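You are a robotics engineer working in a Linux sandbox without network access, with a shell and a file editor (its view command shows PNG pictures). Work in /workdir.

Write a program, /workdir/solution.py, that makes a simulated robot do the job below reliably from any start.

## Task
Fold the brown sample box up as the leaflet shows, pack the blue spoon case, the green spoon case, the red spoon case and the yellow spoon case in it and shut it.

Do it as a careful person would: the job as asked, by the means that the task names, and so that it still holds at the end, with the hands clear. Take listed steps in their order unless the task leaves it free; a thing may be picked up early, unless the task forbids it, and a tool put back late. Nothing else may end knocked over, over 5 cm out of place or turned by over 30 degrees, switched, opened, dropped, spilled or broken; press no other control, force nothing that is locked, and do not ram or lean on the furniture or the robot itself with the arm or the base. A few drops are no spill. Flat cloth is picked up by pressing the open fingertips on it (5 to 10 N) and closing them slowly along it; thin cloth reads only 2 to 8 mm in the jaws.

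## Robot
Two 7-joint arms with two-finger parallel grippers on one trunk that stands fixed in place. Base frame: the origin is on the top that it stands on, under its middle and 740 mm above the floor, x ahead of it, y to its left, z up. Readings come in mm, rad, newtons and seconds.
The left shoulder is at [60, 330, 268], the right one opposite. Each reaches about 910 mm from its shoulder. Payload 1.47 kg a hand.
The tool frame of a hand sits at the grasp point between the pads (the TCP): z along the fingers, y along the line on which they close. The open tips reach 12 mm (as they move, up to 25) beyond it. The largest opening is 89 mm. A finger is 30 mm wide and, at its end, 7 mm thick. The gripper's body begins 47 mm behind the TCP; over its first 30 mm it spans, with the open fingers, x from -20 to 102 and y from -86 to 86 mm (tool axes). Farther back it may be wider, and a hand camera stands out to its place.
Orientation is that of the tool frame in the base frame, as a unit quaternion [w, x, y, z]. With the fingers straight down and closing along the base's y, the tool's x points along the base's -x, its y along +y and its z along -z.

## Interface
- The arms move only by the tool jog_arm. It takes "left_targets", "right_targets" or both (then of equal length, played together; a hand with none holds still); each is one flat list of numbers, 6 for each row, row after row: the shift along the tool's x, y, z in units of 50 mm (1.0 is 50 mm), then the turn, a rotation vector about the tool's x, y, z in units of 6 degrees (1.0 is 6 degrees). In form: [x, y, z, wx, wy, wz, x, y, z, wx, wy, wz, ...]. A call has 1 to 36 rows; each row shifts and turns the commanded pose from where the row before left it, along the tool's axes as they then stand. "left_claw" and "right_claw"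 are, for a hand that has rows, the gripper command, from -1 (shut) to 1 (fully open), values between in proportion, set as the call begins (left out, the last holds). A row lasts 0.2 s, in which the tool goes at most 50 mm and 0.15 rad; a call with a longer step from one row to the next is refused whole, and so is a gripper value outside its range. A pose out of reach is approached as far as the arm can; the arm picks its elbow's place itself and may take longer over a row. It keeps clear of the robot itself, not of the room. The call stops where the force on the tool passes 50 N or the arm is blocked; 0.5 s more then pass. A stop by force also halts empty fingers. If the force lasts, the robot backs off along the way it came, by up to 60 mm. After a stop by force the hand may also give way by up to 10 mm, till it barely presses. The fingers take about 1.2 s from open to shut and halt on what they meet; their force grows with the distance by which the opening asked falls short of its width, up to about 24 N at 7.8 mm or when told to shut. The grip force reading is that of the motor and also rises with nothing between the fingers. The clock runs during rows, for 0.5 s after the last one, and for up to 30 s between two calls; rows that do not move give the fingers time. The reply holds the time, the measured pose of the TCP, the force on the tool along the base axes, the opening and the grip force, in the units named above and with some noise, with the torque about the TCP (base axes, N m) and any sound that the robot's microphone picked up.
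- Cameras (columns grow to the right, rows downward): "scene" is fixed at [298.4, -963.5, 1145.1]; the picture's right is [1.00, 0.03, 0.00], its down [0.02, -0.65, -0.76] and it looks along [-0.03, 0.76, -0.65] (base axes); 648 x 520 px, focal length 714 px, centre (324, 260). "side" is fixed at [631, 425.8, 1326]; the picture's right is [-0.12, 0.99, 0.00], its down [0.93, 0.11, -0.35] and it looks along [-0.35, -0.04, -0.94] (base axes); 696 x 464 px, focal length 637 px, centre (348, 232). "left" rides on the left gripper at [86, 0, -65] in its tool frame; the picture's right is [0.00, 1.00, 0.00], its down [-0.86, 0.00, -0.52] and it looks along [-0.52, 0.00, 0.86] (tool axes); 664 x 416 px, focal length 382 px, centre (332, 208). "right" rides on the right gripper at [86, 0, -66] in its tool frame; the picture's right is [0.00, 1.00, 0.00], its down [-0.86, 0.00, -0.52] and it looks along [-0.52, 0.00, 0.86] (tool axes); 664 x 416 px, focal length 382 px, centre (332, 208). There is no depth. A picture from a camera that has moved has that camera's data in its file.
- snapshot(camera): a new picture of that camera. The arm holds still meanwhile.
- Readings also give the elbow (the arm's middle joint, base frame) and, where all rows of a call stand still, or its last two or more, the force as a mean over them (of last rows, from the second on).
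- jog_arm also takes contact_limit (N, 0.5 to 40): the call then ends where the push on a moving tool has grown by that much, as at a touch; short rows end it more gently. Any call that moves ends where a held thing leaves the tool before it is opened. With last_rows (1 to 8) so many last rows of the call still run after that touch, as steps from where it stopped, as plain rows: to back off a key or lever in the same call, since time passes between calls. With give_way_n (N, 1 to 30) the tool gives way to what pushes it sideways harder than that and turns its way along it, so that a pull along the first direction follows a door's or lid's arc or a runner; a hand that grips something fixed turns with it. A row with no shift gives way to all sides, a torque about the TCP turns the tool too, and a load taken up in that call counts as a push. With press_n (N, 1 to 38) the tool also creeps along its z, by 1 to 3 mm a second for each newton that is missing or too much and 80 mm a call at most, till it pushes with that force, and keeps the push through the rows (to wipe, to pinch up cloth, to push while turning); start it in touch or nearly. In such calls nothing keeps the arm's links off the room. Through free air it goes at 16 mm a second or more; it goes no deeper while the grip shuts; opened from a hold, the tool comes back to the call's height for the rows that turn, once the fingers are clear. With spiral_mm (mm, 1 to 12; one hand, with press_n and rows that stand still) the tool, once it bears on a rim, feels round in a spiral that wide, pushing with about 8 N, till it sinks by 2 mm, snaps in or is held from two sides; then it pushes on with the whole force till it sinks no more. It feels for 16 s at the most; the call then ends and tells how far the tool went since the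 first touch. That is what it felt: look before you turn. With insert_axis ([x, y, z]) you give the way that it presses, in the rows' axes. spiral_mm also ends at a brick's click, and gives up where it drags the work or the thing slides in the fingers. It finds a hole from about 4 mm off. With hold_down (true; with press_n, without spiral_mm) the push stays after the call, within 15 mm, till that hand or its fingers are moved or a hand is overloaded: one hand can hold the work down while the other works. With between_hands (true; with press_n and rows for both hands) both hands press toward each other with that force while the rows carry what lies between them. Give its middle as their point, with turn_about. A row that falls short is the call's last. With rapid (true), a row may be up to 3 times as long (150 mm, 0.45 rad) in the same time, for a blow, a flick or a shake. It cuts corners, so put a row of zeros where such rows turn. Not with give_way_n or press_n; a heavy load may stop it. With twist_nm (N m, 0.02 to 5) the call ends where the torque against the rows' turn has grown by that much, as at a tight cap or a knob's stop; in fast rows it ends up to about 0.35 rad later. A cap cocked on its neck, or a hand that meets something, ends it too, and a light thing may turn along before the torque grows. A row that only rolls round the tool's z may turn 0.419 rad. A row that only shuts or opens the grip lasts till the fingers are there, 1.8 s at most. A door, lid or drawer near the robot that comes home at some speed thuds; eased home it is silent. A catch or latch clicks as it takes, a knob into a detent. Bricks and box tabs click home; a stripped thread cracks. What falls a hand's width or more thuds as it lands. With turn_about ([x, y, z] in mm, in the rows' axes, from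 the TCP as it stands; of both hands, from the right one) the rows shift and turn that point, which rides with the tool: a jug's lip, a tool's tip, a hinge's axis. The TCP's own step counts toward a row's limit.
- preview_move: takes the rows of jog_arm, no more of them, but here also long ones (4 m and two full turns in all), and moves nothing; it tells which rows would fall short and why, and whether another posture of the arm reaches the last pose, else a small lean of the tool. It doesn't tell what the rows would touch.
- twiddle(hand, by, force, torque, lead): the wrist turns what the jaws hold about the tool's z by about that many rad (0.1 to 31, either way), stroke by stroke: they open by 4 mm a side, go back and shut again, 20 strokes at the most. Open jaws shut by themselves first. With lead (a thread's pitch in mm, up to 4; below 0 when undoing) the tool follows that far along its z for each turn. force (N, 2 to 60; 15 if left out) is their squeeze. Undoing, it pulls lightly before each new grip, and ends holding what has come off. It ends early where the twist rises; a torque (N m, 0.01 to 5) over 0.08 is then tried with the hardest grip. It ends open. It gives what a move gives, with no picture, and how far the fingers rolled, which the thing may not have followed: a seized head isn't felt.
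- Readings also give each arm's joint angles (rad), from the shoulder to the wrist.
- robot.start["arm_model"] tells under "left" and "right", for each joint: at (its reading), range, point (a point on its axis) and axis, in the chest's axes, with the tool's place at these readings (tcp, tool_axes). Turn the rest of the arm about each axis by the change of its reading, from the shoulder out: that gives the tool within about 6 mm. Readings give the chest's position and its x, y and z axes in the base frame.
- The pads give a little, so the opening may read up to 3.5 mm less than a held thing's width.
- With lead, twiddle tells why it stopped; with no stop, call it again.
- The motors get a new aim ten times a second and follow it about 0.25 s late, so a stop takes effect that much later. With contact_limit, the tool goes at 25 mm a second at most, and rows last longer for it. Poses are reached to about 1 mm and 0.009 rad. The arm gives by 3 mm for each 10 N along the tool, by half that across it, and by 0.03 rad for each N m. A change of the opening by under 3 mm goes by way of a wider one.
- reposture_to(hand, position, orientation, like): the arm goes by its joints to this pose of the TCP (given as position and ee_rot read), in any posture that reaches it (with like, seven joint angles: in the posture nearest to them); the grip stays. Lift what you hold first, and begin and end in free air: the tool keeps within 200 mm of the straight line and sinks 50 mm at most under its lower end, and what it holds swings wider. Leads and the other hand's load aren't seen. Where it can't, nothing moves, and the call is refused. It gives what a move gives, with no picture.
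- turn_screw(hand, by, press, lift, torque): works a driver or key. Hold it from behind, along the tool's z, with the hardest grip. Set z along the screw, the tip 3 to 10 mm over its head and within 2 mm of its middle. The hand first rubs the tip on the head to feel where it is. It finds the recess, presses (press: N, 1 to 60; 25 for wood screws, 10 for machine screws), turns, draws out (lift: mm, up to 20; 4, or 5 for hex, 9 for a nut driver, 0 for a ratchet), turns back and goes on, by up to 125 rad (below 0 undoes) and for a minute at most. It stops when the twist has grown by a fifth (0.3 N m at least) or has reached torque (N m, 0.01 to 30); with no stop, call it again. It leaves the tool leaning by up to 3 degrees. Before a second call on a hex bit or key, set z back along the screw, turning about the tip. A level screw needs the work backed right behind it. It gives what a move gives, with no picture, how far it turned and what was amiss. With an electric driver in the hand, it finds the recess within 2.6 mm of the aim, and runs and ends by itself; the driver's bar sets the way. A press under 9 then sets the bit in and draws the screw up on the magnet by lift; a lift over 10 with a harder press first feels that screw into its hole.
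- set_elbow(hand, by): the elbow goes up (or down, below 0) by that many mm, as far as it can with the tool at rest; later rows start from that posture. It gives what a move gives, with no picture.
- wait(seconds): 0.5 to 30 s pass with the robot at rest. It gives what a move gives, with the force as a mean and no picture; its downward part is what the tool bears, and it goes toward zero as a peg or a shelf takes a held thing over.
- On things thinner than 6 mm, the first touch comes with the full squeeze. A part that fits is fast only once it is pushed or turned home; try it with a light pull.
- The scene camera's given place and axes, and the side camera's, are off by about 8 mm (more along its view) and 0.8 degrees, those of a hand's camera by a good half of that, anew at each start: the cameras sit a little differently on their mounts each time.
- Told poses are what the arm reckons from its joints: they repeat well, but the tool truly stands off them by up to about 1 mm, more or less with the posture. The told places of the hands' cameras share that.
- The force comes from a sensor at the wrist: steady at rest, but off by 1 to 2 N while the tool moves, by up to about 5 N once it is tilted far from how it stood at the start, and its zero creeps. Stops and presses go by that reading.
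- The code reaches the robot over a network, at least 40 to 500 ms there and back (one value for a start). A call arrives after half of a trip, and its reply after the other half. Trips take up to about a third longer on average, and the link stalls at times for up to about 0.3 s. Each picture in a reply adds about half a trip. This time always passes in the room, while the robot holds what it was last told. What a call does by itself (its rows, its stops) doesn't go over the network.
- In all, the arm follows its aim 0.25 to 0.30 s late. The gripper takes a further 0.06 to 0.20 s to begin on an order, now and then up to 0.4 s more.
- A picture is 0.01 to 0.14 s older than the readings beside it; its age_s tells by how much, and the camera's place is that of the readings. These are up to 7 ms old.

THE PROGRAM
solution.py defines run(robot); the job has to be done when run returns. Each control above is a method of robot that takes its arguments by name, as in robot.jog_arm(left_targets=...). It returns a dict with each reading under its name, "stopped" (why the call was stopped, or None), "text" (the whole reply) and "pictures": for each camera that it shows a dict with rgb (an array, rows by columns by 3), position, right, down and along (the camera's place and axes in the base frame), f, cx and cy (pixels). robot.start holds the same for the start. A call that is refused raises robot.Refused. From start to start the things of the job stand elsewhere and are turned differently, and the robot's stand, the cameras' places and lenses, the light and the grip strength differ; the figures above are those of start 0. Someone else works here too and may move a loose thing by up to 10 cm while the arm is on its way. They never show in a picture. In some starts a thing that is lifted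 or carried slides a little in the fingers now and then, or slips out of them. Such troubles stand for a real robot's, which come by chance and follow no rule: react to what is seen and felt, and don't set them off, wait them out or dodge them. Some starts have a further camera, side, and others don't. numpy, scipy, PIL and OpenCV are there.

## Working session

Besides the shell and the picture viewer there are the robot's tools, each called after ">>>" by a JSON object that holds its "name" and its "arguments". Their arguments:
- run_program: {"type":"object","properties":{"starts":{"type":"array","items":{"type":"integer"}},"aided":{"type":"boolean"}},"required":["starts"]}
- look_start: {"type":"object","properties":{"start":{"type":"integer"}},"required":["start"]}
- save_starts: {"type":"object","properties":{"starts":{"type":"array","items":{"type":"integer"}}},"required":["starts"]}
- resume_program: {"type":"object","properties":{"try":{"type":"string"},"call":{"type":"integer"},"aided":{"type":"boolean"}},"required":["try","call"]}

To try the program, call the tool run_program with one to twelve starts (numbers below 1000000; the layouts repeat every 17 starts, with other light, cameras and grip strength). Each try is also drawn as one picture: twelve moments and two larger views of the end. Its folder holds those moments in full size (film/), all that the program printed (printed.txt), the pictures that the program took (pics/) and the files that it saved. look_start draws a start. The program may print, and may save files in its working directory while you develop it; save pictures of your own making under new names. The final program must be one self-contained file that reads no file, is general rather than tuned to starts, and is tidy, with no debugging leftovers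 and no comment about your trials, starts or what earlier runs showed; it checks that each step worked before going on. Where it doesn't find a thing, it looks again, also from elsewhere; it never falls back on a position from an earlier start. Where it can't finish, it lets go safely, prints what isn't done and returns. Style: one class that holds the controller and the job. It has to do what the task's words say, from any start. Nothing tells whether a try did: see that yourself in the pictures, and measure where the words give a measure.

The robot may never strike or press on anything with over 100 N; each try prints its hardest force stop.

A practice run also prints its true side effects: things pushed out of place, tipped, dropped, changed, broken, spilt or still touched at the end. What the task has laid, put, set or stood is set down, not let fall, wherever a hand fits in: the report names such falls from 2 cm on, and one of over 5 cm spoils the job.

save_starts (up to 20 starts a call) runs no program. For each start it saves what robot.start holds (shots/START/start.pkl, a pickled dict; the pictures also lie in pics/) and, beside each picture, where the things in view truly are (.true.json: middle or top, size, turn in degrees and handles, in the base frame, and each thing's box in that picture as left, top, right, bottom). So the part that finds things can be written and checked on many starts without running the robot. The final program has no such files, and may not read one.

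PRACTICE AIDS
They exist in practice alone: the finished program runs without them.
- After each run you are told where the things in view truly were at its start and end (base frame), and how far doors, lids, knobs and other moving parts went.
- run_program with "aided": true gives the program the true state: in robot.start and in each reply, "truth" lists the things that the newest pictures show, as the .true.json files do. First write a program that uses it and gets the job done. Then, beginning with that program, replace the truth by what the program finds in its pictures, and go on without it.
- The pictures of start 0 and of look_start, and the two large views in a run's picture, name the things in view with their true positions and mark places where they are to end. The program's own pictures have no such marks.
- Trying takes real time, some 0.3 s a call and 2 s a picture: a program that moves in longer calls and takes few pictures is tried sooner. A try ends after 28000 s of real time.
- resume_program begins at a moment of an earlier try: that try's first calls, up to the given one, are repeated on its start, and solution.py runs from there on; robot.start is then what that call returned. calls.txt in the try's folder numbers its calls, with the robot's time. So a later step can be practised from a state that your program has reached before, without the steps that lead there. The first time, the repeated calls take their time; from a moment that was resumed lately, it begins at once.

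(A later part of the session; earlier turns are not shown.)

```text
truly, at the start (base frame, mm): brown sample box middle [214.0, -27.0, 2.0], turned 83.0 degrees; blue spoon case middle [286.0, 330.0, 14.0], turned -159.0 degrees; brown sample box inside top [213.0, -26.0, 3.0], turned 83.0 degrees; green spoon case middle [193.0, 300.0, 14.0], turned -164.0 degrees; red spoon case middle [309.0, 260.0, 14.0], turned -166.0 degrees; yellow spoon case middle [216.0, 230.0, 14.0], turned -160.0 degrees; brown sample box right front ear middle [320.0, 76.0, 2.0], turned to -0.0 degrees (shut 90.0, open 0.0); brown sample box inner wall middle [357.0, -44.0, 2.0], turned to 0.0 degrees (shut 90.0, open 0.0); brown sample box wall top middle [331.0, -41.0, 2.0], turned to -0.0 degrees (shut 90.0, open 0.0); brown sample box front wall middle [304.0, -37.0, 2.0], turned to -0.0 degrees (shut 90.0, open 0.0); brown sample box right side middle [228.0, 88.0, 2.0], turned to 0.0 degrees (shut 90.0, open 0.0); brown sample box left front ear middle [292.0, -152.0, 2.0], turned to -0.0 degrees (shut 90.0, open 0.0); brown sample box right back ear middle [139.0, 98.0, 2.0], turned to 0.0 degrees (shut 90.0, open 0.0); steel tray middle [251.0, 280.0, 6.0], turned -162.0 degrees; brown sample box left side middle [201.0, -141.0, 2.0], turned to 0.0 degrees (shut 90.0, open 0.0); brown sample box back wall middle [125.0, -16.0, 2.0], turned to -0.0 degrees (shut 90.0, open 0.0)
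truly, at the end (base frame, mm): brown sample box middle [271.0, -113.0, 2.0], turned 175.0 degrees; blue spoon case middle [286.0, 330.0, 14.0], turned -159.0 degrees; brown sample box inside top [270.0, -115.0, 3.0], turned 175.0 degrees; green spoon case middle [193.0, 300.0, 14.0], turned -164.0 degrees; red spoon case middle [309.0, 260.0, 14.0], turned -166.0 degrees; yellow spoon case middle [216.0, 230.0, 14.0], turned -160.0 degrees; brown sample box left back ear middle [335.0, -185.0, 30.0], turned to 82.8 degrees (shut 90.0, open 0.0); brown sample box left side middle [366.0, -121.0, 25.0], turned to 78.7 degrees (shut 90.0, open 0.0); brown sample box left front ear middle [343.0, -51.0, 30.0], turned to 81.5 degrees (shut 90.0, open 0.0); brown sample box back wall middle [263.0, -203.0, 2.0], turned to 0.0 degrees (shut 90.0, open 0.0); brown sample box right back ear middle [196.0, -170.0, 29.0], turned to 90.1 degrees (shut 90.0, open 0.0); brown sample box inner wall middle [279.0, -6.0, 42.0], turned to 69.0 degrees (shut 90.0, open 0.0); brown sample box right side middle [175.0, -105.0, 25.0], turned to 80.4 degrees (shut 90.0, open 0.0); brown sample box right front ear middle [209.0, -40.0, 30.0], turned to 79.9 degrees (shut 90.0, open 0.0); brown sample box front wall middle [278.0, -24.0, 9.0], turned to 17.9 degrees (shut 90.0, open 0.0); brown sample box wall top middle [279.0, 1.0, 18.0], turned to 26.6 degrees (shut 90.0, open 0.0)
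truly, parts that move: brown sample box right front ear turns from 90 (shut) to 0 (open) degrees: -0 at the start, -71.5 to 157 on the way, 79.9 at the end; brown sample box inner wall turns from 90 (shut) to 0 (open) degrees: 0 at the start, -0.8 to 122.5 on the way, 69 at the end; brown sample box wall top turns from 90 (shut) to 0 (open) degrees: -0 at the start, -0 to 56.7 on the way, 26.6 at the end; brown sample box front wall turns from 90 (shut) to 0 (open) degrees: -0 at the start, -0.4 to 90.6 on the way, 17.9 at the end; brown sample box right side turns from 90 (shut) to 0 (open) degrees: 0 at the start, 0 to 159.6 on the way, 80.4 at the end; brown sample box left front ear turns from 90 (shut) to 0 (open) degrees: -0 at the start, -49.5 to 158.5 on the way, 81.5 at the end; brown sample box right back ear turns from 90 (shut) to 0 (open) degrees: 0 at the start, -71.5 to 153.6 on the way, 90.1 at the end; brown sample box left side turns from 90 (shut) to 0 (open) degrees: 0 at the start, 0 to 153.5 on the way, 78.7 at the end
Trying the front wall again: the front wall stands at only 33 degrees.
Trying the front wall again: the front wall is 0 mm thick.
Trying the front wall again: stopped in row 8 (left hand): the force on the tool changed by as much as was asked; the commanded pose now lies on the row's line, as far along as the tool got.
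Trying the front wall again: the inner wall did not stand up between the fingers.
Trying the front wall again: the front wall is 3 mm thick.
Trying the front wall again: stopped in row 8 (left hand): the force on the tool changed by as much as was asked; the commanded pose now lies on the row's line, as far along as the tool got.
Trying the front wall again: the front wall is 3 mm thick.
Trying the front wall again: stopped in row 8 (left hand): the force on the tool changed by as much as was asked; the commanded pose now lies on the row's line, as far along as the tool got.
Not done: front wall, left wing, right wing, flap, blue, green, red, yellow, back wall, lid (stopped in row 8 (left hand): the force on the tool changed by as much as was asked; the commanded pose now lies on the row's line, as far along as the tool got).

start 26: the program ran to its end; ended at 1087 s after 704 calls; force stops 1, the hardest at 55 N; side effects: none; picture: runs/070_start26/film.png
truly, at the start (base frame, mm): brown sample box middle [32.0, -169.0, 2.0], turned -89.0 degrees; blue spoon case middle [265.0, -446.0, 14.0], turned 177.0 degrees; brown sample box inside top [33.0, -169.0, 3.0], turned -89.0 degrees; green spoon case middle [167.0, -437.0, 14.0], turned 172.0 degrees; red spoon case middle [257.0, -520.0, 14.0], turned 170.0 degrees; yellow spoon case middle [160.0, -510.0, 14.0], turned 176.0 degrees; box leaflet middle [502.0, -120.0, 133.0], turned -89.0 degrees; blue t-shirt middle [281.0, -750.0, 22.0], its own corners (two of the hem, then the upper outer ends) [[441.0, -860.0, 40.0], [171.0, -851.0, 34.0], [124.0, -728.0, 20.0], [419.0, -704.0, 36.0]], the middle of its top edge [247.0, -626.0, 44.0], 23% lying open; laundry basket middle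 [285.0, -750.0, 25.0], turned -90.0 degrees; brown sample box lid flap middle [288.0, -164.0, 2.0], turned to 0.0 degrees (shut 90.0, open 0.0); brown sample box left lid wing middle [208.0, -61.0, 2.0], turned to 0.0 degrees (shut 90.0, open 0.0); steel tray middle [212.0, -478.0, 6.0], turned 174.0 degrees; brown sample box lid middle [207.0, -166.0, 2.0], turned to -0.0 degrees (shut 90.0, open 0.0); brown sample box left back ear middle [119.0, -52.0, 2.0], turned to 0.0 degrees (shut 90.0, open 0.0); brown sample box right lid wing middle [212.0, -270.0, 2.0], turned to 0.0 degrees (shut 90.0, open 0.0)
truly, at the end (base frame, mm): brown sample box middle [285.0, 174.0, 2.0], turned 163.0 degrees; blue spoon case middle [265.0, -446.0, 14.0], turned 177.0 degrees; brown sample box inside top [285.0, 172.0, 3.0], turned 163.0 degrees; green spoon case middle [167.0, -437.0, 14.0], turned 172.0 degrees; red spoon case middle [257.0, -520.0, 14.0], turned 170.0 degrees; yellow spoon case middle [160.0, -510.0, 14.0], turned 176.0 degrees; brown sample box inner wall middle [318.0, 279.0, 44.0], turned to 62.6 degrees (shut 90.0, open 0.0); brown sample box left front ear middle [377.0, 225.0, 31.0], turned to 63.0 degrees (shut 90.0, open 0.0); brown sample box wall top middle [319.0, 282.0, 19.0], turned to 22.2 degrees (shut 90.0, open 0.0); brown sample box right front ear middle [241.0, 260.0, 30.0], turned to 78.6 degrees (shut 90.0, open 0.0); brown sample box left side middle [378.0, 145.0, 24.0], turned to 74.9 degrees (shut 90.0, open 0.0); brown sample box front wall middle [312.0, 259.0, 9.0], turned to 19.2 degrees (shut 90.0, open 0.0); brown sample box right back ear middle [198.0, 131.0, 30.0], turned to 81.8 degrees (shut 90.0, open 0.0); brown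 sample box right side middle [193.0, 203.0, 25.0], turned to 78.4 degrees (shut 90.0, open 0.0); brown sample box left back ear middle [335.0, 92.0, 31.0], turned to 90.4 degrees (shut 90.0, open 0.0); brown sample box back wall middle [258.0, 88.0, 2.0], turned to 0.0 degrees (shut 90.0, open 0.0)
truly, parts that move: brown sample box lid flap turns from 90 (shut) to 0 (open) degrees: 0 at the start, 0 to 143.2 on the way, 71.9 at the end; brown sample box left lid wing turns from 90 (shut) to 0 (open) degrees: 0 at the start, 0 to 0.6 on the way, 0.5 at the end; brown sample box lid turns from 90 (shut) to 0 (open) degrees: -0 at the start, -0.1 to 2.4 on the way, 0 at the end; brown sample box left back ear turns from 90 (shut) to 0 (open) degrees: 0 at the start, -52.4 to 154.2 on the way, 90.4 at the end; brown sample box right lid wing turns from 90 (shut) to 0 (open) degrees: 0 at the start, 0 to 0.5 on the way, 0.5 at the end; brown sample box back wall turns from 90 (shut) to 0 (open) degrees: -0 at the start, -0.3 to 0.4 on the way, 0 at the end; brown sample box left side turns from 90 (shut) to 0 (open) degrees: 0 at the start, 0 to 154.4 on the way, 74.9 at the end; brown sample box right back ear turns from 90 (shut) to 0 (open) degrees: 0 at the start, -46.9 to 153.4 on the way, 81.8 at the end
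Trying the front wall again: the front wall stands at only 37 degrees.
Trying the front wall again: stopped in row 2 (right hand): the force on the tool passed its limit at 55 N (the readings are from after the stop); the commanded pose is now the measured one.
Trying the front wall again: the front wall is 0 mm thick.
Trying the front wall again: the front wall is 0 mm thick.
Trying the front wall again: the front wall is 0 mm thick.
Trying the front wall again: the front wall is 0 mm thick.
Trying the front wall again: the front wall is 0 mm thick.
Trying the front wall again: the front wall is 0 mm thick.
Not done: front wall, left wing, right wing, blue, green, red, yellow, back wall, lid (the front wall is 0 mm thick).

start 29: the program ran to its end; ended at 1457 s after 843 calls; force stops 4, the hardest at 52 N; side effects: none; picture: runs/070_start29/film.png
truly, at the start (base frame, mm): brown sample box middle [161.0, 144.0, 2.0], turned -99.0 degrees; blue spoon case middle [214.0, -73.0, 14.0], turned -96.0 degrees; brown sample box inside top [163.0, 143.0, 3.0], turned -99.0 degrees; green spoon case middle [198.0, -170.0, 14.0], turned -101.0 degrees; red spoon case middle [287.0, -85.0, 14.0], turned -103.0 degrees; yellow spoon case middle [271.0, -181.0, 14.0], turned -97.0 degrees; box leaflet middle [559.0, 183.0, 133.0], turned -82.0 degrees; brown sample box left lid wing middle [354.0, 218.0, 2.0], turned to 0.0 degrees (shut 90.0, open 0.0); steel tray middle [243.0, -127.0, 6.0], turned -99.0 degrees; brown sample box lid flap middle [413.0, 102.0, 2.0], turned to 0.0 degrees (shut 90.0, open 0.0); brown sample box lid middle [334.0, 115.0, 2.0], turned to -0.0 degrees (shut 90.0, open 0.0); brown sample box right lid wing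 middle [319.0, 11.0, 2.0], turned to 0.0 degrees (shut 90.0, open 0.0); blue t-shirt middle [331.0, -400.0, 22.0], its own corners (two of the hem, then the upper outer ends) [[491.0, -510.0, 40.0], [221.0, -501.0, 34.0], [174.0, -378.0, 20.0], [469.0, -354.0, 36.0]], the middle of its top edge [296.0, -276.0, 44.0], 23% lying open; brown sample box left back ear middle [268.0, 242.0, 2.0], turned to 0.0 degrees (shut 90.0, open 0.0); laundry basket middle [335.0, -400.0, 25.0], turned -90.0 degrees; brown sample box back wall middle [250.0, 129.0, 2.0], turned to -0.0 degrees (shut 90.0, open 0.0)
truly, at the end (base frame, mm): brown sample box middle [296.0, 374.0, 2.0], turned -19.0 degrees; blue spoon case middle [214.0, -73.0, 14.0], turned -96.0 degrees; brown sample box inside top [297.0, 375.0, 3.0], turned -19.0 degrees; green spoon case middle [198.0, -170.0, 14.0], turned -101.0 degrees; red spoon case middle [287.0, -85.0, 14.0], turned -103.0 degrees; yellow spoon case middle [271.0, -181.0, 14.0], turned -97.0 degrees; brown sample box inner wall middle [262.0, 271.0, 39.0], turned to 68.1 degrees (shut 90.0, open 0.0); brown sample box left back ear middle [251.0, 460.0, 30.0], turned to 79.5 degrees (shut 90.0, open 0.0); brown sample box right front ear middle [341.0, 288.0, 32.0], turned to 83.7 degrees (shut 90.0, open 0.0); brown sample box left side middle [205.0, 404.0, 25.0], turned to 79.0 degrees (shut 90.0, open 0.0); brown sample box left front ear middle [211.0, 332.0, 30.0], turned to 82.9 degrees (shut 90.0, open 0.0); brown sample box wall top middle [260.0, 265.0, 15.0], turned to 29.8 degrees (shut 90.0, open 0.0); brown sample box front wall middle [268.0, 289.0, 7.0], turned to 14.0 degrees (shut 90.0, open 0.0); brown sample box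 right back ear middle [386.0, 412.0, 31.0], turned to 85.5 degrees (shut 90.0, open 0.0); brown sample box back wall middle [325.0, 459.0, 2.0], turned to -0.2 degrees (shut 90.0, open 0.0); brown sample box right side middle [389.0, 342.0, 24.0], turned to 74.3 degrees (shut 90.0, open 0.0)
truly, parts that move: brown sample box left lid wing turns from 90 (shut) to 0 (open) degrees: 0 at the start, 0 to 167.7 on the way, 89.5 at the end; brown sample box lid flap turns from 90 (shut) to 0 (open) degrees: 0 at the start, 0 to 0.4 on the way, 0.2 at the end; brown sample box lid turns from 90 (shut) to 0 (open) degrees: -0 at the start, -0.4 to 0.2 on the way, -0 at the end; brown sample box right lid wing turns from 90 (shut) to 0 (open) degrees: 0 at the start, 0 to 0.4 on the way, 0.2 at the end; brown sample box left back ear turns from 90 (shut) to 0 (open) degrees: 0 at the start, -44.8 to 152.6 on the way, 79.5 at the end; brown sample box back wall turns from 90 (shut) to 0 (open) degrees: -0 at the start, -0.9 to 0.5 on the way, -0.2 at the end; brown sample box right back ear turns from 90 (shut) to 0 (open) degrees: 0 at the start, -57.9 to 152.9 on the way, 85.5 at the end; brown sample box right side turns from 90 (shut) to 0 (open) degrees: 0 at the start, 0 to 155.9 on the way, 74.3 at the end
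Trying the left side again: stopped in row 13 (right hand): the force on the tool passed its limit at 50 N (the readings are from after the stop); the commanded pose is now the measured one.
Trying the left side again: there is no place for the box where the left side can be reached.
Trying the right side again: there is no place for the box where the right side can be reached.
Trying the right front ear again: the box is not where it was.
Trying the front wall again: the front wall stands at only 48 degrees.
Trying the front wall again: stopped in row 3 (right hand): the force on the tool passed its limit at 52 N (the readings are from after the stop); the commanded pose is now the measured one.
Trying the front wall again: stopped in row 3 (right hand): the force on the tool passed its limit at 52 N (the readings are from after the stop); the commanded pose is now the measured one.
Trying the front wall again: stopped in row 3 (right hand): the force on the tool passed its limit at 52 N (the readings are from after the stop); the commanded pose is now the measured one.
Trying the front wall again: the right hand stayed 18 mm short of its aim.
Trying the front wall again: the front wall is 3 mm thick.
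Trying the front wall again: the edge slips off the fingers.
Trying the front wall again: the front wall is 3 mm thick.
Not done: front wall, right wing, flap, blue, green, red, yellow, back wall, lid (the inner wall did not stand up between the fingers).

start 30: the program ran to its end; ended at 1350 s after 812 calls; force stops 0; side effects: none; picture: runs/070_start30/film.png
truly, at the start (base frame, mm): brown sample box middle [200.0, 125.0, 2.0], turned 108.0 degrees; blue spoon case middle [218.0, 490.0, 14.0], turned -87.0 degrees; brown sample box inside top [198.0, 124.0, 3.0], turned 108.0 degrees; green spoon case middle [217.0, 392.0, 14.0], turned -92.0 degrees; red spoon case middle [292.0, 490.0, 14.0], turned -94.0 degrees; yellow spoon case middle [291.0, 392.0, 14.0], turned -88.0 degrees; brown sample box left front ear middle [323.0, 44.0, 2.0], turned to -0.0 degrees (shut 90.0, open 0.0); blue t-shirt middle [-31.0, 651.0, 22.0], its own corners (two of the hem, then the upper outer ends) [[-190.0, 760.0, 40.0], [80.0, 751.0, 34.0], [126.0, 628.0, 20.0], [-169.0, 605.0, 36.0]], the middle of its top edge [4.0, 526.0, 44.0], 23% lying open; laundry basket middle [-35.0, 650.0, 25.0], turned 90.0 degrees; brown sample box inner wall middle [336.0, 169.0, 2.0], turned to -0.0 degrees (shut 90.0, open 0.0); brown sample box wall top middle [311.0, 161.0, 2.0], turned to -0.0 degrees (shut 90.0, open 0.0); brown sample box left side middle [235.0, 15.0, 2.0], turned to 0.0 degrees (shut 90.0, open 0.0); brown sample box front wall middle [286.0, 153.0, 2.0], turned to -0.0 degrees (shut 90.0, open 0.0); steel tray middle [255.0, 441.0, 6.0], turned -90.0 degrees; brown sample box left back ear middle [149.0, -12.0, 2.0], turned to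 0.0 degrees (shut 90.0, open 0.0); brown sample box right front ear middle [252.0, 263.0, 2.0], turned to -0.0 degrees (shut 90.0, open 0.0)
truly, at the end (base frame, mm): brown sample box middle [267.0, -78.0, 2.0], turned -178.0 degrees; blue spoon case middle [309.0, -108.0, 13.0], turned -178.0 degrees; brown sample box inside top [267.0, -80.0, 3.0], turned -178.0 degrees; green spoon case middle [222.0, -51.0, 13.0], turned -178.0 degrees; red spoon case middle [308.0, -53.0, 13.0], turned -178.0 degrees; yellow spoon case middle [225.0, -106.0, 13.0], turned -179.0 degrees; brown sample box lid flap middle [273.0, -282.0, 97.0], turned to 74.3 degrees (shut 90.0, open 0.0); brown sample box wall top middle [265.0, -15.0, 49.0], turned to 82.6 degrees (shut 90.0, open 0.0); brown sample box inner wall middle [265.0, -19.0, 26.0], turned to 96.4 degrees (shut 90.0, open 0.0); brown sample box front wall middle [265.0, -12.0, 25.0], turned to 89.4 degrees (shut 90.0, open 0.0); brown sample box lid middle [272.0, -241.0, 41.0], turned to 35.4 degrees (shut 90.0, open 0.0); brown sample box right lid wing middle [184.0, -234.0, 57.0], turned to 88.5 degrees (shut 90.0, open 0.0); brown sample box left lid wing middle [358.0, -230.0, 57.0], turned to 91.6 degrees (shut 90.0, open 0.0); brown sample box right front ear middle [202.0, -17.0, 26.0], turned to 89.6 degrees (shut 90.0, open 0.0); brown sample box left front ear middle [328.0, -13.0, 26.0], turned to 89.6 degrees (shut 90.0, open 0.0); brown sample box right side middle [175.0, -81.0, 25.0], turned to 88.9 degrees (shut 90.0, open 0.0)
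truly, parts that move: brown sample box left front ear turns from 90 (shut) to 0 (open) degrees: -0 at the start, -62.7 to 158.9 on the way, 89.6 at the end; brown sample box inner wall turns from 90 (shut) to 0 (open) degrees: -0 at the start, -2.4 to 109.5 on the way, 96.4 at the end; brown sample box wall top turns from 90 (shut) to 0 (open) degrees: -0 at the start, -0 to 97.6 on the way, 82.6 at the end; brown sample box left side turns from 90 (shut) to 0 (open) degrees: 0 at the start, 0 to 157.3 on the way, 88.9 at the end; brown sample box front wall turns from 90 (shut) to 0 (open) degrees: -0 at the start, -0.2 to 90 on the way, 89.4 at the end; brown sample box left back ear turns from 90 (shut) to 0 (open) degrees: 0 at the start, -62.7 to 152.7 on the way, 78.2 at the end; brown sample box right front ear turns from 90 (shut) to 0 (open) degrees: -0 at the start, -61.7 to 158.3 on the way, 89.6 at the end; brown sample box left lid wing turns from 90 (shut) to 0 (open) degrees: 0 at the start, 0 to 165.2 on the way, 91.6 at the end
Trying the left side again: there is no place for the box where the left side can be reached.
Trying the back wall again: the back wall stands at only 3 degrees.
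Trying the back wall again: the back wall stands at only 4 degrees.
Trying the back wall again: the back wall stands at only 2 degrees.
Trying the back wall again: the back wall stands at only 4 degrees.
Trying the back wall again: the back wall stands at only 3 degrees.
Trying the back wall again: the back wall stands at only 7 degrees.
Trying the back wall again: the back wall stands at only 12 degrees.
Trying the back wall again: the back wall stands at only 4 degrees.
Not done: back wall, lid (the back wall stands at only 13 degrees).

start 31: the program ran to its end; ended at 1027 s after 624 calls; force stops 0; side effects: none; picture: runs/070_start31/film.png
truly, at the start (base frame, mm): brown sample box middle [269.0, 265.0, 2.0], turned 113.0 degrees; blue spoon case middle [151.0, 518.0, 14.0], turned 91.0 degrees; brown sample box inside top [268.0, 265.0, 3.0], turned 113.0 degrees; green spoon case middle [154.0, 616.0, 14.0], turned 86.0 degrees; red spoon case middle [77.0, 520.0, 14.0], turned 84.0 degrees; yellow spoon case middle [80.0, 618.0, 14.0], turned 90.0 degrees; blue t-shirt middle [19.0, 851.0, 22.0], its own corners (two of the hem, then the upper outer ends) [[-140.0, 960.0, 40.0], [130.0, 951.0, 34.0], [176.0, 828.0, 20.0], [-119.0, 805.0, 36.0]], the middle of its top edge [54.0, 726.0, 44.0], 23% lying open; laundry basket middle [15.0, 850.0, 25.0], turned 90.0 degrees; steel tray middle [115.0, 568.0, 6.0], turned 88.0 degrees; brown sample box left front ear middle [399.0, 196.0, 2.0], turned to -0.0 degrees (shut 90.0, open 0.0); brown sample box left side middle [314.0, 159.0, 2.0], turned to 0.0 degrees (shut 90.0, open 0.0); brown sample box left back ear middle [232.0, 124.0, 2.0], turned to 0.0 degrees (shut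 90.0, open 0.0); brown sample box front wall middle [352.0, 301.0, 2.0], turned to -0.0 degrees (shut 90.0, open 0.0); brown sample box wall top middle [377.0, 311.0, 2.0], turned to -0.0 degrees (shut 90.0, open 0.0); brown sample box inner wall middle [401.0, 322.0, 2.0], turned to -0.0 degrees (shut 90.0, open 0.0); brown sample box left lid wing middle [147.0, 99.0, 2.0], turned to 0.0 degrees (shut 90.0, open 0.0)
truly, at the end (base frame, mm): brown sample box middle [314.0, -138.0, 2.0], turned 10.0 degrees; blue spoon case middle [151.0, 518.0, 14.0], turned 91.0 degrees; brown sample box inside top [313.0, -137.0, 3.0], turned 10.0 degrees; green spoon case middle [154.0, 616.0, 14.0], turned 86.0 degrees; red spoon case middle [77.0, 520.0, 14.0], turned 84.0 degrees; yellow spoon case middle [80.0, 618.0, 14.0], turned 90.0 degrees; brown sample box inner wall middle [331.0, -242.0, 37.0], turned to 77.4 degrees (shut 90.0, open 0.0); brown sample box left back ear middle [232.0, -85.0, 31.0], turned to 82.1 degrees (shut 90.0, open 0.0); brown sample box left side middle [218.0, -155.0, 25.0], turned to 76.2 degrees (shut 90.0, open 0.0); brown sample box right front ear middle [392.0, -195.0, 30.0], turned to 79.1 degrees (shut 90.0, open 0.0); brown sample box wall top middle [333.0, -252.0, 15.0], turned to 29.6 degrees (shut 90.0, open 0.0); brown sample box left front ear middle [257.0, -218.0, 31.0], turned to 79.6 degrees (shut 90.0, open 0.0); brown sample box right back ear middle [372.0, -62.0, 30.0], turned to 84.6 degrees (shut 90.0, open 0.0); brown sample box front wall middle [329.0, -227.0, 7.0], turned to 13.8 degrees (shut 90.0, open 0.0); brown sample box back wall middle [298.0, -49.0, 2.0], turned to 0.0 degrees (shut 90.0, open 0.0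); brown sample box right side middle [408.0, -122.0, 25.0], turned to 79.1 degrees (shut 90.0, open 0.0)
truly, parts that move: brown sample box left front ear turns from 90 (shut) to 0 (open) degrees: -0 at the start, -27.6 to 154.9 on the way, 79.6 at the end; brown sample box left side turns from 90 (shut) to 0 (open) degrees: 0 at the start, 0 to 147 on the way, 76.2 at the end; brown sample box left back ear turns from 90 (shut) to 0 (open) degrees: 0 at the start, -27.6 to 155.8 on the way, 82.1 at the end; brown sample box front wall turns from 90 (shut) to 0 (open) degrees: -0 at the start, -0.4 to 91.9 on the way, 13.8 at the end; brown sample box wall top turns from 90 (shut) to 0 (open) degrees: -0 at the start, -0 to 58.3 on the way, 29.6 at the end; brown sample box inner wall turns from 90 (shut) to 0 (open) degrees: -0 at the start, -1 to 131.9 on the way, 77.4 at the end; brown sample box left lid wing turns from 90 (shut) to 0 (open) degrees: 0 at the start, 0 to 0.2 on the way, 0.2 at the end; brown sample box back wall turns from 90 (shut) to 0 (open) degrees: -0 at the start, -0.3 to 0.4 on the way, 0 at the end
Trying the front wall again: the front wall is 30 mm thick.
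Trying the front wall again: stopped in row 9 (right hand): the force on the tool changed by as much as was asked; the commanded pose now lies on the row's line, as far along as the tool got.
Trying the front wall again: the front wall is 4 mm thick.
Trying the front wall again: the front wall is 0 mm thick.
Trying the front wall again: the inner wall did not stand up between the fingers.
Trying the front wall again: the inner wall did not stand up between the fingers.
Trying the front wall again: stopped in row 8 (right hand): the force on the tool changed by as much as was asked; the commanded pose now lies on the row's line, as far along as the tool got.
Trying the front wall again: the inner wall did not stand up between the fingers.
Not done: front wall, left wing, right wing, flap, blue, green, red, yellow, back wall, lid (stopped in row 8 (right hand): the force on the tool changed by as much as was asked; the commanded pose now lies on the row's line, as far along as the tool got).

start 32: the program ran to its end; ended at 1162 s after 649 calls; force stops 1, the hardest at 50 N; side effects: none; picture: runs/070_start32/film.png
truly, at the start (base frame, mm): brown sample box middle [169.0, 147.0, 2.0], turned -96.0 degrees; blue spoon case middle [141.0, -143.0, 14.0], turned -16.0 degrees; brown sample box inside top [171.0, 146.0, 3.0], turned -96.0 degrees; green spoon case middle [234.0, -175.0, 14.0], turned -21.0 degrees; red spoon case middle [165.0, -73.0, 14.0], turned -23.0 degrees; yellow spoon case middle [258.0, -105.0, 14.0], turned -17.0 degrees; box leaflet middle [548.0, 224.0, 133.0], turned -88.0 degrees; brown sample box lid flap middle [424.0, 121.0, 2.0], turned to 0.0 degrees (shut 90.0, open 0.0); brown sample box lid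 middle [344.0, 129.0, 2.0], turned to -0.0 degrees (shut 90.0, open 0.0); brown sample box left lid wing middle [357.0, 233.0, 2.0], turned to 0.0 degrees (shut 90.0, open 0.0); brown sample box right lid wing middle [336.0, 25.0, 2.0], turned to 0.0 degrees (shut 90.0, open 0.0); brown sample box back wall middle [259.0, 138.0, 2.0], turned to -0.0 degrees (shut 90.0, open 0.0); brown sample box left back ear middle [270.0, 252.0, 2.0], turned to 0.0 degrees (shut 90.0, open 0.0); steel tray middle [200.0, -124.0, 6.0], turned -19.0 degrees; brown sample box right back ear middle [247.0, 23.0, 2.0], turned to 0.0 degrees (shut 90.0, open 0.0); blue t-shirt middle [331.0, -400.0, 22.0], its own corners (two of the hem, then the upper outer ends) [[491.0, -510.0, 40.0], [221.0, -501.0, 34.0], [174.0, -378.0, 20.0], [469.0, -354.0, 36.0]], the middle of its top edge [296.0, -276.0, 44.0], 23% lying open
truly, at the end (base frame, mm): brown sample box middle [300.0, 385.0, 2.0], turned 166.0 degrees; blue spoon case middle [141.0, -143.0, 14.0], turned -16.0 degrees; brown sample box inside top [300.0, 383.0, 3.0], turned 166.0 degrees; green spoon case middle [234.0, -175.0, 14.0], turned -21.0 degrees; red spoon case middle [165.0, -73.0, 14.0], turned -23.0 degrees; yellow spoon case middle [258.0, -105.0, 14.0], turned -17.0 degrees; brown sample box inner wall middle [325.0, 488.0, 41.0], turned to 70.5 degrees (shut 90.0, open 0.0); brown sample box left back ear middle [352.0, 303.0, 29.0], turned to 80.3 degrees (shut 90.0, open 0.0); brown sample box left side middle [393.0, 362.0, 25.0], turned to 79.6 degrees (shut 90.0, open 0.0); brown sample box right front ear middle [251.0, 466.0, 29.0], turned to 81.7 degrees (shut 90.0, open 0.0); brown sample box wall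 top middle [327.0, 496.0, 18.0], turned to 29.9 degrees (shut 90.0, open 0.0); brown sample box left front ear middle [381.0, 434.0, 30.0], turned to 83.6 degrees (shut 90.0, open 0.0); brown sample box front wall middle [321.0, 472.0, 8.0], turned to 16.8 degrees (shut 90.0, open 0.0); brown sample box right back ear middle [217.0, 337.0, 29.0], turned to 82.9 degrees (shut 90.0, open 0.0); brown sample box back wall middle [279.0, 297.0, 2.0], turned to 0.0 degrees (shut 90.0, open 0.0); brown sample box right side middle [207.0, 407.0, 25.0], turned to 80.7 degrees (shut 90.0, open 0.0)
truly, parts that move: brown sample box lid flap turns from 90 (shut) to 0 (open) degrees: 0 at the start, 0 to 0.3 on the way, 0.3 at the end; brown sample box lid turns from 90 (shut) to 0 (open) degrees: -0 at the start, -0.2 to 0.1 on the way, 0 at the end; brown sample box left lid wing turns from 90 (shut) to 0 (open) degrees: 0 at the start, 0 to 164.9 on the way, 92.5 at the end; brown sample box right lid wing turns from 90 (shut) to 0 (open) degrees: 0 at the start, 0 to 0.4 on the way, 0.2 at the end; brown sample box back wall turns from 90 (shut) to 0 (open) degrees: -0 at the start, -0.4 to 0.6 on the way, 0 at the end; brown sample box left back ear turns from 90 (shut) to 0 (open) degrees: 0 at the start, -42.6 to 154.6 on the way, 80.3 at the end; brown sample box right back ear turns from 90 (shut) to 0 (open) degrees: 0 at the start, -69.2 to 156.2 on the way, 82.9 at the end; brown sample box right side turns from 90 (shut) to 0 (open) degrees: 0 at the start, 0 to 159.2 on the way, 80.7 at the end
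Trying the front wall again: stopped in row 2 (left hand): the force on the tool passed its limit at 50 N (the readings are from after the stop); the commanded pose is now the measured one.
Trying the front wall again: the front wall is 0 mm thick.
Trying the front wall again: the front wall is 0 mm thick.
Trying the front wall again: the box is not where it was.
Trying the front wall again: the inner wall did not stand up between the fingers.
Trying the front wall again: the right hand finds nothing to press on.
Trying the front wall again: the right hand finds nothing to press on.
Trying the front wall again: stopped in row 8 (left hand): the force on the tool changed by as much as was asked; the commanded pose now lies on the row's line, as far along as the tool got.
Not done: front wall, right wing, flap, blue, green, red, yellow, back wall, lid (the inner wall did not stand up between the fingers).
```

```bash
cd /workdir; ls; wc -l src/*; cat src/f_ops.py
```

```text
build.sh
dev
lg.sh
lw.sh
mk.py
montage.py
pic.py
pics
runs
shots
solution.py
src
src_066
start0
survey.pkl
sv
v
   86 src/a_head.py
   20 src/b_init.py
  196 src/b_util.py
  271 src/c_motion.py
  394 src/d_vision.py
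  256 src/e_plan.py
  344 src/f_ops.py
  159 src/g_job.py
    4 src/h_run.py
 1730 total

    def move_box(self, steps):
        """Slide the box by one leg of its way to a place that suits the next steps."""
        failed = []
        self.grip(dict.fromkeys(HANDS, 0))
        while True:
            plan = self.plan_move(steps, failed)
            later = [placed(place, above(plan.pose, z)) for place in plan.leg[::-2] for z in (0, HOVER)]
            with suppress(NoWay):
                self.travel({plan.hand: placed(self.place, above(plan.pose, HOVER))}, later)
                break
            failed.append(plan.layer)
        self.confirm([plan.hand])
        (self.slide if self.done else self.drag)(plan.hand, plan.pose, plan.leg)
        self.let_go()
        self.locate([plan.hand])

    def slide(self, hand, pose, leg):
        """Pinch a wall and lead the box through these places, as far as the elbow keeps its posture."""
        self.pinch(hand, pose, 6 if 'front wall' in self.done else 1.5)
        pose = moved(pose, UP)
        for first in range(1, len(leg), 3):
            self.jog({hand: [placed(place, pose) for place in leg[first:first + 3]]}, step=14)
            self.place = leg[first:first + 3][-1]
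            if norm(self.force(hand)[:2]) > 12:
                raise Trouble('the box is stuck')
            if self.gap(hand) < 1:
                raise Trouble('the box has slipped out of the fingers')
            if norm(self.posture(hand, *stack([self.aim[hand]]))[0][3][0] - self.last[hand + '_elbow']) > 130:
                break

    def drag(self, hand, pose, leg):
        """Press the open fingers on the flat blank and draw it a stretch along these places; it lags behind them."""
        self.grip({hand: DRAG_GAP})
        self.press(hand, pose, 11)
        for self.place in [*leg[1:8], leg[:8][-1]]:
            with suppress(Trouble):  # fingers that catch end only this step
                self.go(hand, [level(pose, self.aim[hand][0][2])], step=14, limit=22)
            self.bear(hand, 11)

    # ------------------------------------------------------------------ touching the box

    def begin(self, way, hand):
        """Bring both hands over their first poses and make sure of the box's place."""
        self.grip(dict.fromkeys(HANDS, 0))
        self.travel({name: placed(self.place, above(poses[0], HOVER))
                     for name, poses in ((hand, way.work), (OTHER[hand], way.hold))})
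        self.confirm(HANDS)

    def descend(self, hand, *poses):
        """Come straight down to a pose and go on through any further ones; a touch on the way stops the hand."""
        self.go(hand, [above(poses[0], self.aim[hand][0][2]), above(poses[0], min(HOVER, self.aim[hand][0][2]))])
        self.tare(hand)
        self.go(hand, poses, step=5, limit=7)

    def bear(self, hand, newtons):
        """Bring the downward push of a hand to about this force."""
        for _ in range(9):
            missing = newtons - self.force(hand)[2]
            if -8 < missing < 3:
                return
            self.nudge(hand, -UP * np.clip(missing / 4, -3, 4), step=1)
        raise Trouble('the %s hand finds nothing to press on' % hand)

    def press(self, hand, pose, newtons):
        self.descend(hand, moved(pose, 7 * UP))
        self.go(hand, [moved(pose, UP)], step=1)
        self.bear(hand, newtons)

    def pinch(self, hand, pose, thickness):
        """Take hold of standing card that is at least this thick."""
        self.grip({hand: 24})
        self.descend(hand, moved(pose, -32 * pose[1][:, 2]), pose)
        self.grip({hand: 0})
        if not thickness < self.gap(hand) < thickness + 8:
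            raise Trouble('the %s hand has not got the card' % hand)

    def let_go(self, hands=HANDS):
        """Open a pinch, ease off a press and rise."""
        low = [hand for hand in hands if self.aim[hand][0][2] < HOVER - 1]
        self.grip({hand: 24 for hand in hands if 1 < self.gap(hand) < 18})
        if low:
            self.jog({hand: [moved(self.aim[hand], -10 * self.aim[hand][1][:, 2])] for hand in low}, step=5)
            self.rise(low)

    def catch_edge(self, hand, at, out, length, angle, newtons):
        """Set the fingertips on the table beside a low panel and push them against its edge."""
        self.descend(hand, at(length + 12, 4))
        self.go(hand, [at(length + 12, -.6)], step=.8)
        for _ in range(3):
            if self.force(hand)[2] < 1:
                self.nudge(hand, -.6 * UP)
        self.nudge(hand, -(6.5 + length * (1 - cos(angle))) * out, step=1)
        for _ in range(7):
            missing = newtons - self.force(hand) @ out
            if missing > 1.5:
                self.nudge(hand, -out * min(3, missing / 3), step=.5)

    def leave_edge(self, hand, at, out, length):
        self.nudge(hand, 10 * (out + UP))
        self.go(hand, [at(length + 14, 45)])

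    def prise(self, hand, at, out, length, resting):
        """Catch the edge of a low panel by friction and bend it half way up."""
        for newtons in (12, 14, 10):
            self.catch_edge(hand, at, out, length, resting, newtons)
            angles = [resting] + [angle for angle in (9, 20, 34, 50) if angle > resting + 4]
            for angle, goal in zip(angles, angles[1:]):
                start, edge = self.aim[hand], [out * cos(a) + UP * sin(a) for a in np.linspace(angle, goal, 6)]
                push = self.force(hand) @ edge[0]
                if push < 1.5:
                    break
                inward = np.clip((newtons - push) / 4, -1.5, 1.5) * edge[0]
                self.jog({hand: [moved(start, yaw(self.place[2]) @ (length * (edge[k] - edge[0]) - inward * k / 5))
                                 for k in range(1, 6)]})
            else:
                return
            self.leave_edge(hand, at, out, length)
            resting = angle / 5
        raise Trouble('the edge slips off the fingers')

    def settle(self, name, least):
        """Rise, see how a crease stands, and note its step as done if it is bent far enough."""
        self.let_go()
        if name in ('back wall', 'lid'):
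            self.overlook()
        self.look(HANDS, outcomes(name))
        if self.folds[name] < least:
            raise Trouble('the %s stands at only %.0f degrees' % (name, self.folds[name]))
        self.done.add(name)

    # ------------------------------------------------------------------ the steps

    def crease(self, name, way, hand):
        """Lift a side, a wing or the flap and fold it right over, so that it springs back to upright."""
        at, length = way.at, way.length
        self.begin(way, hand)
        self.press(OTHER[hand], way.hold[0], 27)
        self.confirm([hand], slack=3)
        if self.folds.get(name, 0) < 40:
            self.prise(hand, at, way.out, length, max(0, self.folds.get(name, 0)))
        else:
            self.go(hand, [at(length + 14, 45), at(length + 14, 20)])
        radius, last = (33, 171) if 'side' in name else (28, 168 if 'wing' in name else 152)
        path = [at(length * cos(a) + 8, .6 * length + 1) for a in (60, 70, 80)]
        path += [at(radius * cos(a) + 1.5 * sin(a) + 6.5 * min(1, (180 - a) / 30), 1.5 + radius * sin(a) - 1.5 * cos(a))
                 for a in np.linspace(90, last, 10)]
        self.go(hand, path, step=6, rest=SETTING // 3 if 'wing' in name else 1)
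        self.nudge(hand, 60 * UP, step=15)
        self.settle(name, 58 if name == 'flap' else 65)

    def tuck_ear(self, name, way, hand):
        """Sweep an ear round into the box, so that it springs back to square."""
        self.begin(way, hand)
        self.press(OTHER[hand], way.hold[0], 20)
        self.confirm([hand], slack=3)
        self.descend(hand, way.path[0])
        self.go(hand, way.path[1:], rest=SETTING if 'back' in name else 1)
        self.go(hand, way.path[-2:-10:-2])
        self.settle(name, 55)

    def roll_front(self, name, way, hand):
        """Stand the front wall up, roll its top over the ears, pinch the inner wall home and press its tabs in."""
        at, clicks = way.at, self.clicks
        self.begin(way, hand)
        self.press(OTHER[hand], way.hold[0], 25)
        self.confirm([hand], slack=3)
        if self.folds.get(name, 0) < 15:
            self.lift_front(hand, way)
        over = [at(90.5 + 33 * cos(a), 48.5 + 33 * sin(a)) for a in range(100, 161, 15)]
        if self.folds[name] < 70:
            self.go(hand, [at(167, 110), at(167, 58)], gap=40)
            self.go(hand, [at(127, 68), at(97, 78), *over], step=6)
        else:
            self.go(hand, [above(over[-1], HOVER), over[-1]], gap=40, step=20)
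        for _ in range(3):
            for gap, u, height in ((40, 55, 50), (40, 52, 38), (40, 51, 28), (34, 52, 20), (29, 54, 14), (29, 55, 6)):
                self.bear(OTHER[hand], 25)
                self.steer(hand, at(u, height), gap=gap, step=3)
            # The inner wall's edge has to ride over the floor, so the shutting fingers draw it up a little.
            for u, height in ((61, 5), (64, 8), (66, 11), (67, 15), (67, 20), (66, 26)):
                if self.gap(hand) > 12:
                    self.go(hand, [at(u, height)], gap=0, step=2, rest=3)
            thickness = self.gap(hand)
            self.grip({hand: 24 if thickness < 12 else 40})
            if thickness < 12:
                break
        if not 6 < thickness < 12:
            raise Trouble('the front wall is %.0f mm thick' % thickness)
        self.folds.update(ROLLED)
        self.let_go([hand])
        self.grip({hand: 0})
        self.confirm([hand], slack=6)
        self.press(hand, at(63.5, 52), 30)
        self.settle(name, 80)
        if self.clicks == clicks and self.tries[name] < 2:
            self.done.remove(name)
            raise Trouble('the tabs did not click home')

    def lift_front(self, hand, way):
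        """Prise the inner wall's edge up, take it and bend the front wall once, so that it stays off the table."""
        at, raised = way.at, sum(self.folds.get(name, 0) for name in ('front wall', 'wall top', 'inner wall'))
        if raised < 30:
            self.prise(hand, way.edge, U, 52, max(0, raised))
            self.go(hand, [way.edge(52 * cos(a) + 8, 32) for a in (60, 70, 80)], step=6)
            self.leave_edge(hand, way.edge, U, 52)
        self.go(hand, [at(149, 40)], gap=60, rest=4)
        self.descend(hand, at(149, 1.5))
        self.go(hand, [at(135, 2), at(116, 8)], step=5)
        self.go(hand, [at(116, 14)], gap=0, rest=5)
        if not 1.5 < self.gap(hand) < 9:
            raise Trouble('the inner wall did not stand up between the fingers')
        self.go(hand, [at(68 + 48 * cos(a), 14 + 47 * sin(a)) for a in range(10, 91, 10)], step=5)
        self.go(hand, [at(72, 70)], gap=40, rest=3)
        self.go(hand, [at(85, 110)])
        self.folds.update({'front wall': 25.0, 'wall top': 20.0, 'inner wall': 0.0})

    def pack(self, colour, way, hand):
        """Set a case down in its place in the box."""
        self.carry(colour, way.grasp, way.work[0], into_box=True)
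        self.cases[colour] = spread(self.place, way.slot[None])[0] + UP * (self.place[2] + 90)
        self.spot_cases([self.snap(hand)], [colour])
        if not self.note_packed(colour):
            raise Trouble('the %s case lies outside the box' % colour)
        self.vacant.append(way.grasp.case)

    def draw_out(self, colour):
        """Take a case that stands too near an arm's foot by its ends, and set it down where a packed one stood."""
        for spot, grasp, turn in itertools.product(self.vacant, self.grasps(colour, CASE_LENGTH), (90, -90)):
            goal = placed(spot + UP * turn, grasp.held)
            if self.can_grasp(grasp.hand, goal, CASE_LENGTH):
                self.carry(colour, grasp, goal)
                self.cases[colour] = spot
                return
        raise Trouble('the %s case cannot be reached' % colour)

    def carry(self, colour, grasp, goal, into_box=False):
        """Take a case and set it down in a pose of the base frame or the box frame; if that fails, put it back."""
        def target():
            return placed(self.place, goal) if into_box else goal

        hand, taken = grasp.hand, self.take(colour, grasp)
        self.load[hand] = 12.0
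        try:
            self.rise([hand])
            self.travel({hand: above(target(), HOVER)}, [target()])
            if into_box:
                self.confirm([hand])
            self.set_down(hand, target())
        except Trouble:
            if self.gap(hand) > 10:
                self.rise([hand])
                self.travel({hand: above(taken, HOVER)})
                self.set_down(hand, taken)
            raise
        finally:
            self.load[hand] = 0.0
        self.rise([hand])

    def take(self, colour, grasp):
        """Look at a case from close by and shut the fingers on it; gives the pose in which it was taken."""
        hand = grasp.hand
        self.grip(dict.fromkeys(HANDS, 0))
        self.travel({hand: self.approach(grasp.pose)}, [grasp.pose])
        self.grip({hand: grasp.width + GRASP_PLAY})
        if not self.spot_cases([self.snap(hand)], [colour]) and self.tries[colour] % 2 == 0:
            del self.cases[colour]
            raise Trouble('the %s case is not where it was' % colour)
        shift = self.cases[colour] - grasp.case
        shift[2] = wrap(shift[2], 180)
        if abs(shift).max() > 12:
            raise Trouble('the %s case has moved' % colour)
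        pose = placed(grasp.case * (1, 1, 0) + shift, moved(grasp.pose, grasp.case * (-1, -1, 0)))
        del self.cases[colour]
        self.jog({hand: [self.approach(pose), moved(pose, -30 * pose[1][:, 2])]}, step=20)
        self.jog({hand: [pose]}, step=5, limit=7)
        self.grip({hand: 0})
        if not 14 < self.gap(hand) < grasp.width + 5:
            self.grip({hand: grasp.width + GRASP_PLAY})
            raise Trouble('the %s case is not in the fingers' % colour)
        return pose

    def note_packed(self, colour):
        """Note a case as packed if it lies within the box's walls."""
        spot = (self.cases[colour] - self.place) * (1, 1, 0) @ yaw(self.place[2])
        if 'front wall' in self.done and -58 < spot[0] < 50 and abs(spot[1]) < 80:
            self.packed.append(spot)
            self.done.add(colour)
        return colour in self.done

    def set_down(self, hand, pose):
        """Lower the held case till it stands, and open the fingers a little."""
        if self.gap(hand) < 10:
            raise Trouble('the case has slipped out')
        self.jog({hand: [above(pose, self.aim[hand][0][2])]})
        try:
            self.jog({hand: [moved(pose, -UP)]}, step=5, limit=6)
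        except Trouble:
            if self.gap(hand) < 10 or self.aim[hand][0][2] > pose[0][2] + (22 if self.packed else 12):
                raise
        self.grip({hand: self.gap(hand) + 8})

    def raise_back(self, name, way, hand):
        """Lift the lid by its flap, then push it up till the back wall stands, which creases both."""
        self.begin(way, hand)
        self.pinch(OTHER[hand], way.hold[0], 6)
        self.confirm([hand], slack=3)
        if self.lid_height() < 25:
            self.done.remove('flap')  # it has to be creased anew if it cannot be taken
            self.pinch(hand, way.pinch[0], 1.5)
            self.done.add('flap')
            self.go(hand, way.pinch[1:] + way.pinch[-2:3:-1], step=10)
            self.grip({hand: 30})
            self.jog({hand: [moved(self.aim[hand], -56 * self.aim[hand][1][:, 2])]})
            self.folds.update({'back wall': 7.0, 'lid': 8.0})
        self.go(hand, [above(way.work[2], 135)], gap=0)
        self.descend(hand, way.work[2])
        self.go(hand, way.push, step=10)
        self.go(hand, [moved(pose, -3 * U) for pose in way.push[-4:4:-2]])
        self.nudge(hand, -40 * U)
        self.settle(name, 18)

    def shut_lid(self, name, way, hand):
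        """Push the lid over against a hand that stops the box, tuck the flap in with that hand and press the lid home."""
        other, press, stop = OTHER[hand], way.press, way.stop
        self.begin(way, hand)
        self.grip({hand: 84, other: 80})
        self.descend(other, way.hold[0])
        self.go(other, [stop(69, 33.5)], step=5)
        self.descend(hand, way.work[0])
        self.go(hand, way.push, step=10)
        self.go(hand, [press(55, -15), press(62, -5), press(68)], step=5)
        self.go(other, [stop(92, 35), stop(92, 98), stop(76, 93)], step=10)
        self.go(other, [stop(67, 80), stop(59, 73), stop(53, 68)], step=3)
        self.go(hand, [press(76)], step=1.5, limit=12)
        self.go(other, [stop(80, 72), stop(90, 85)], step=8)
        for angle in (80, 84, 87, 90, 92):
            self.go(hand, [press(angle)], step=1.5)
            if self.force(hand)[2] > 12:
                raise Trouble('the lid jams at %d degrees' % angle)
        self.last = self.robot.wait(seconds=5)
        self.nudge(hand, 12 * UP - 2 * U, step=2)
        self.nudge(hand, 40 * UP - 20 * U, step=6)
        self.settle(name, 84)
```

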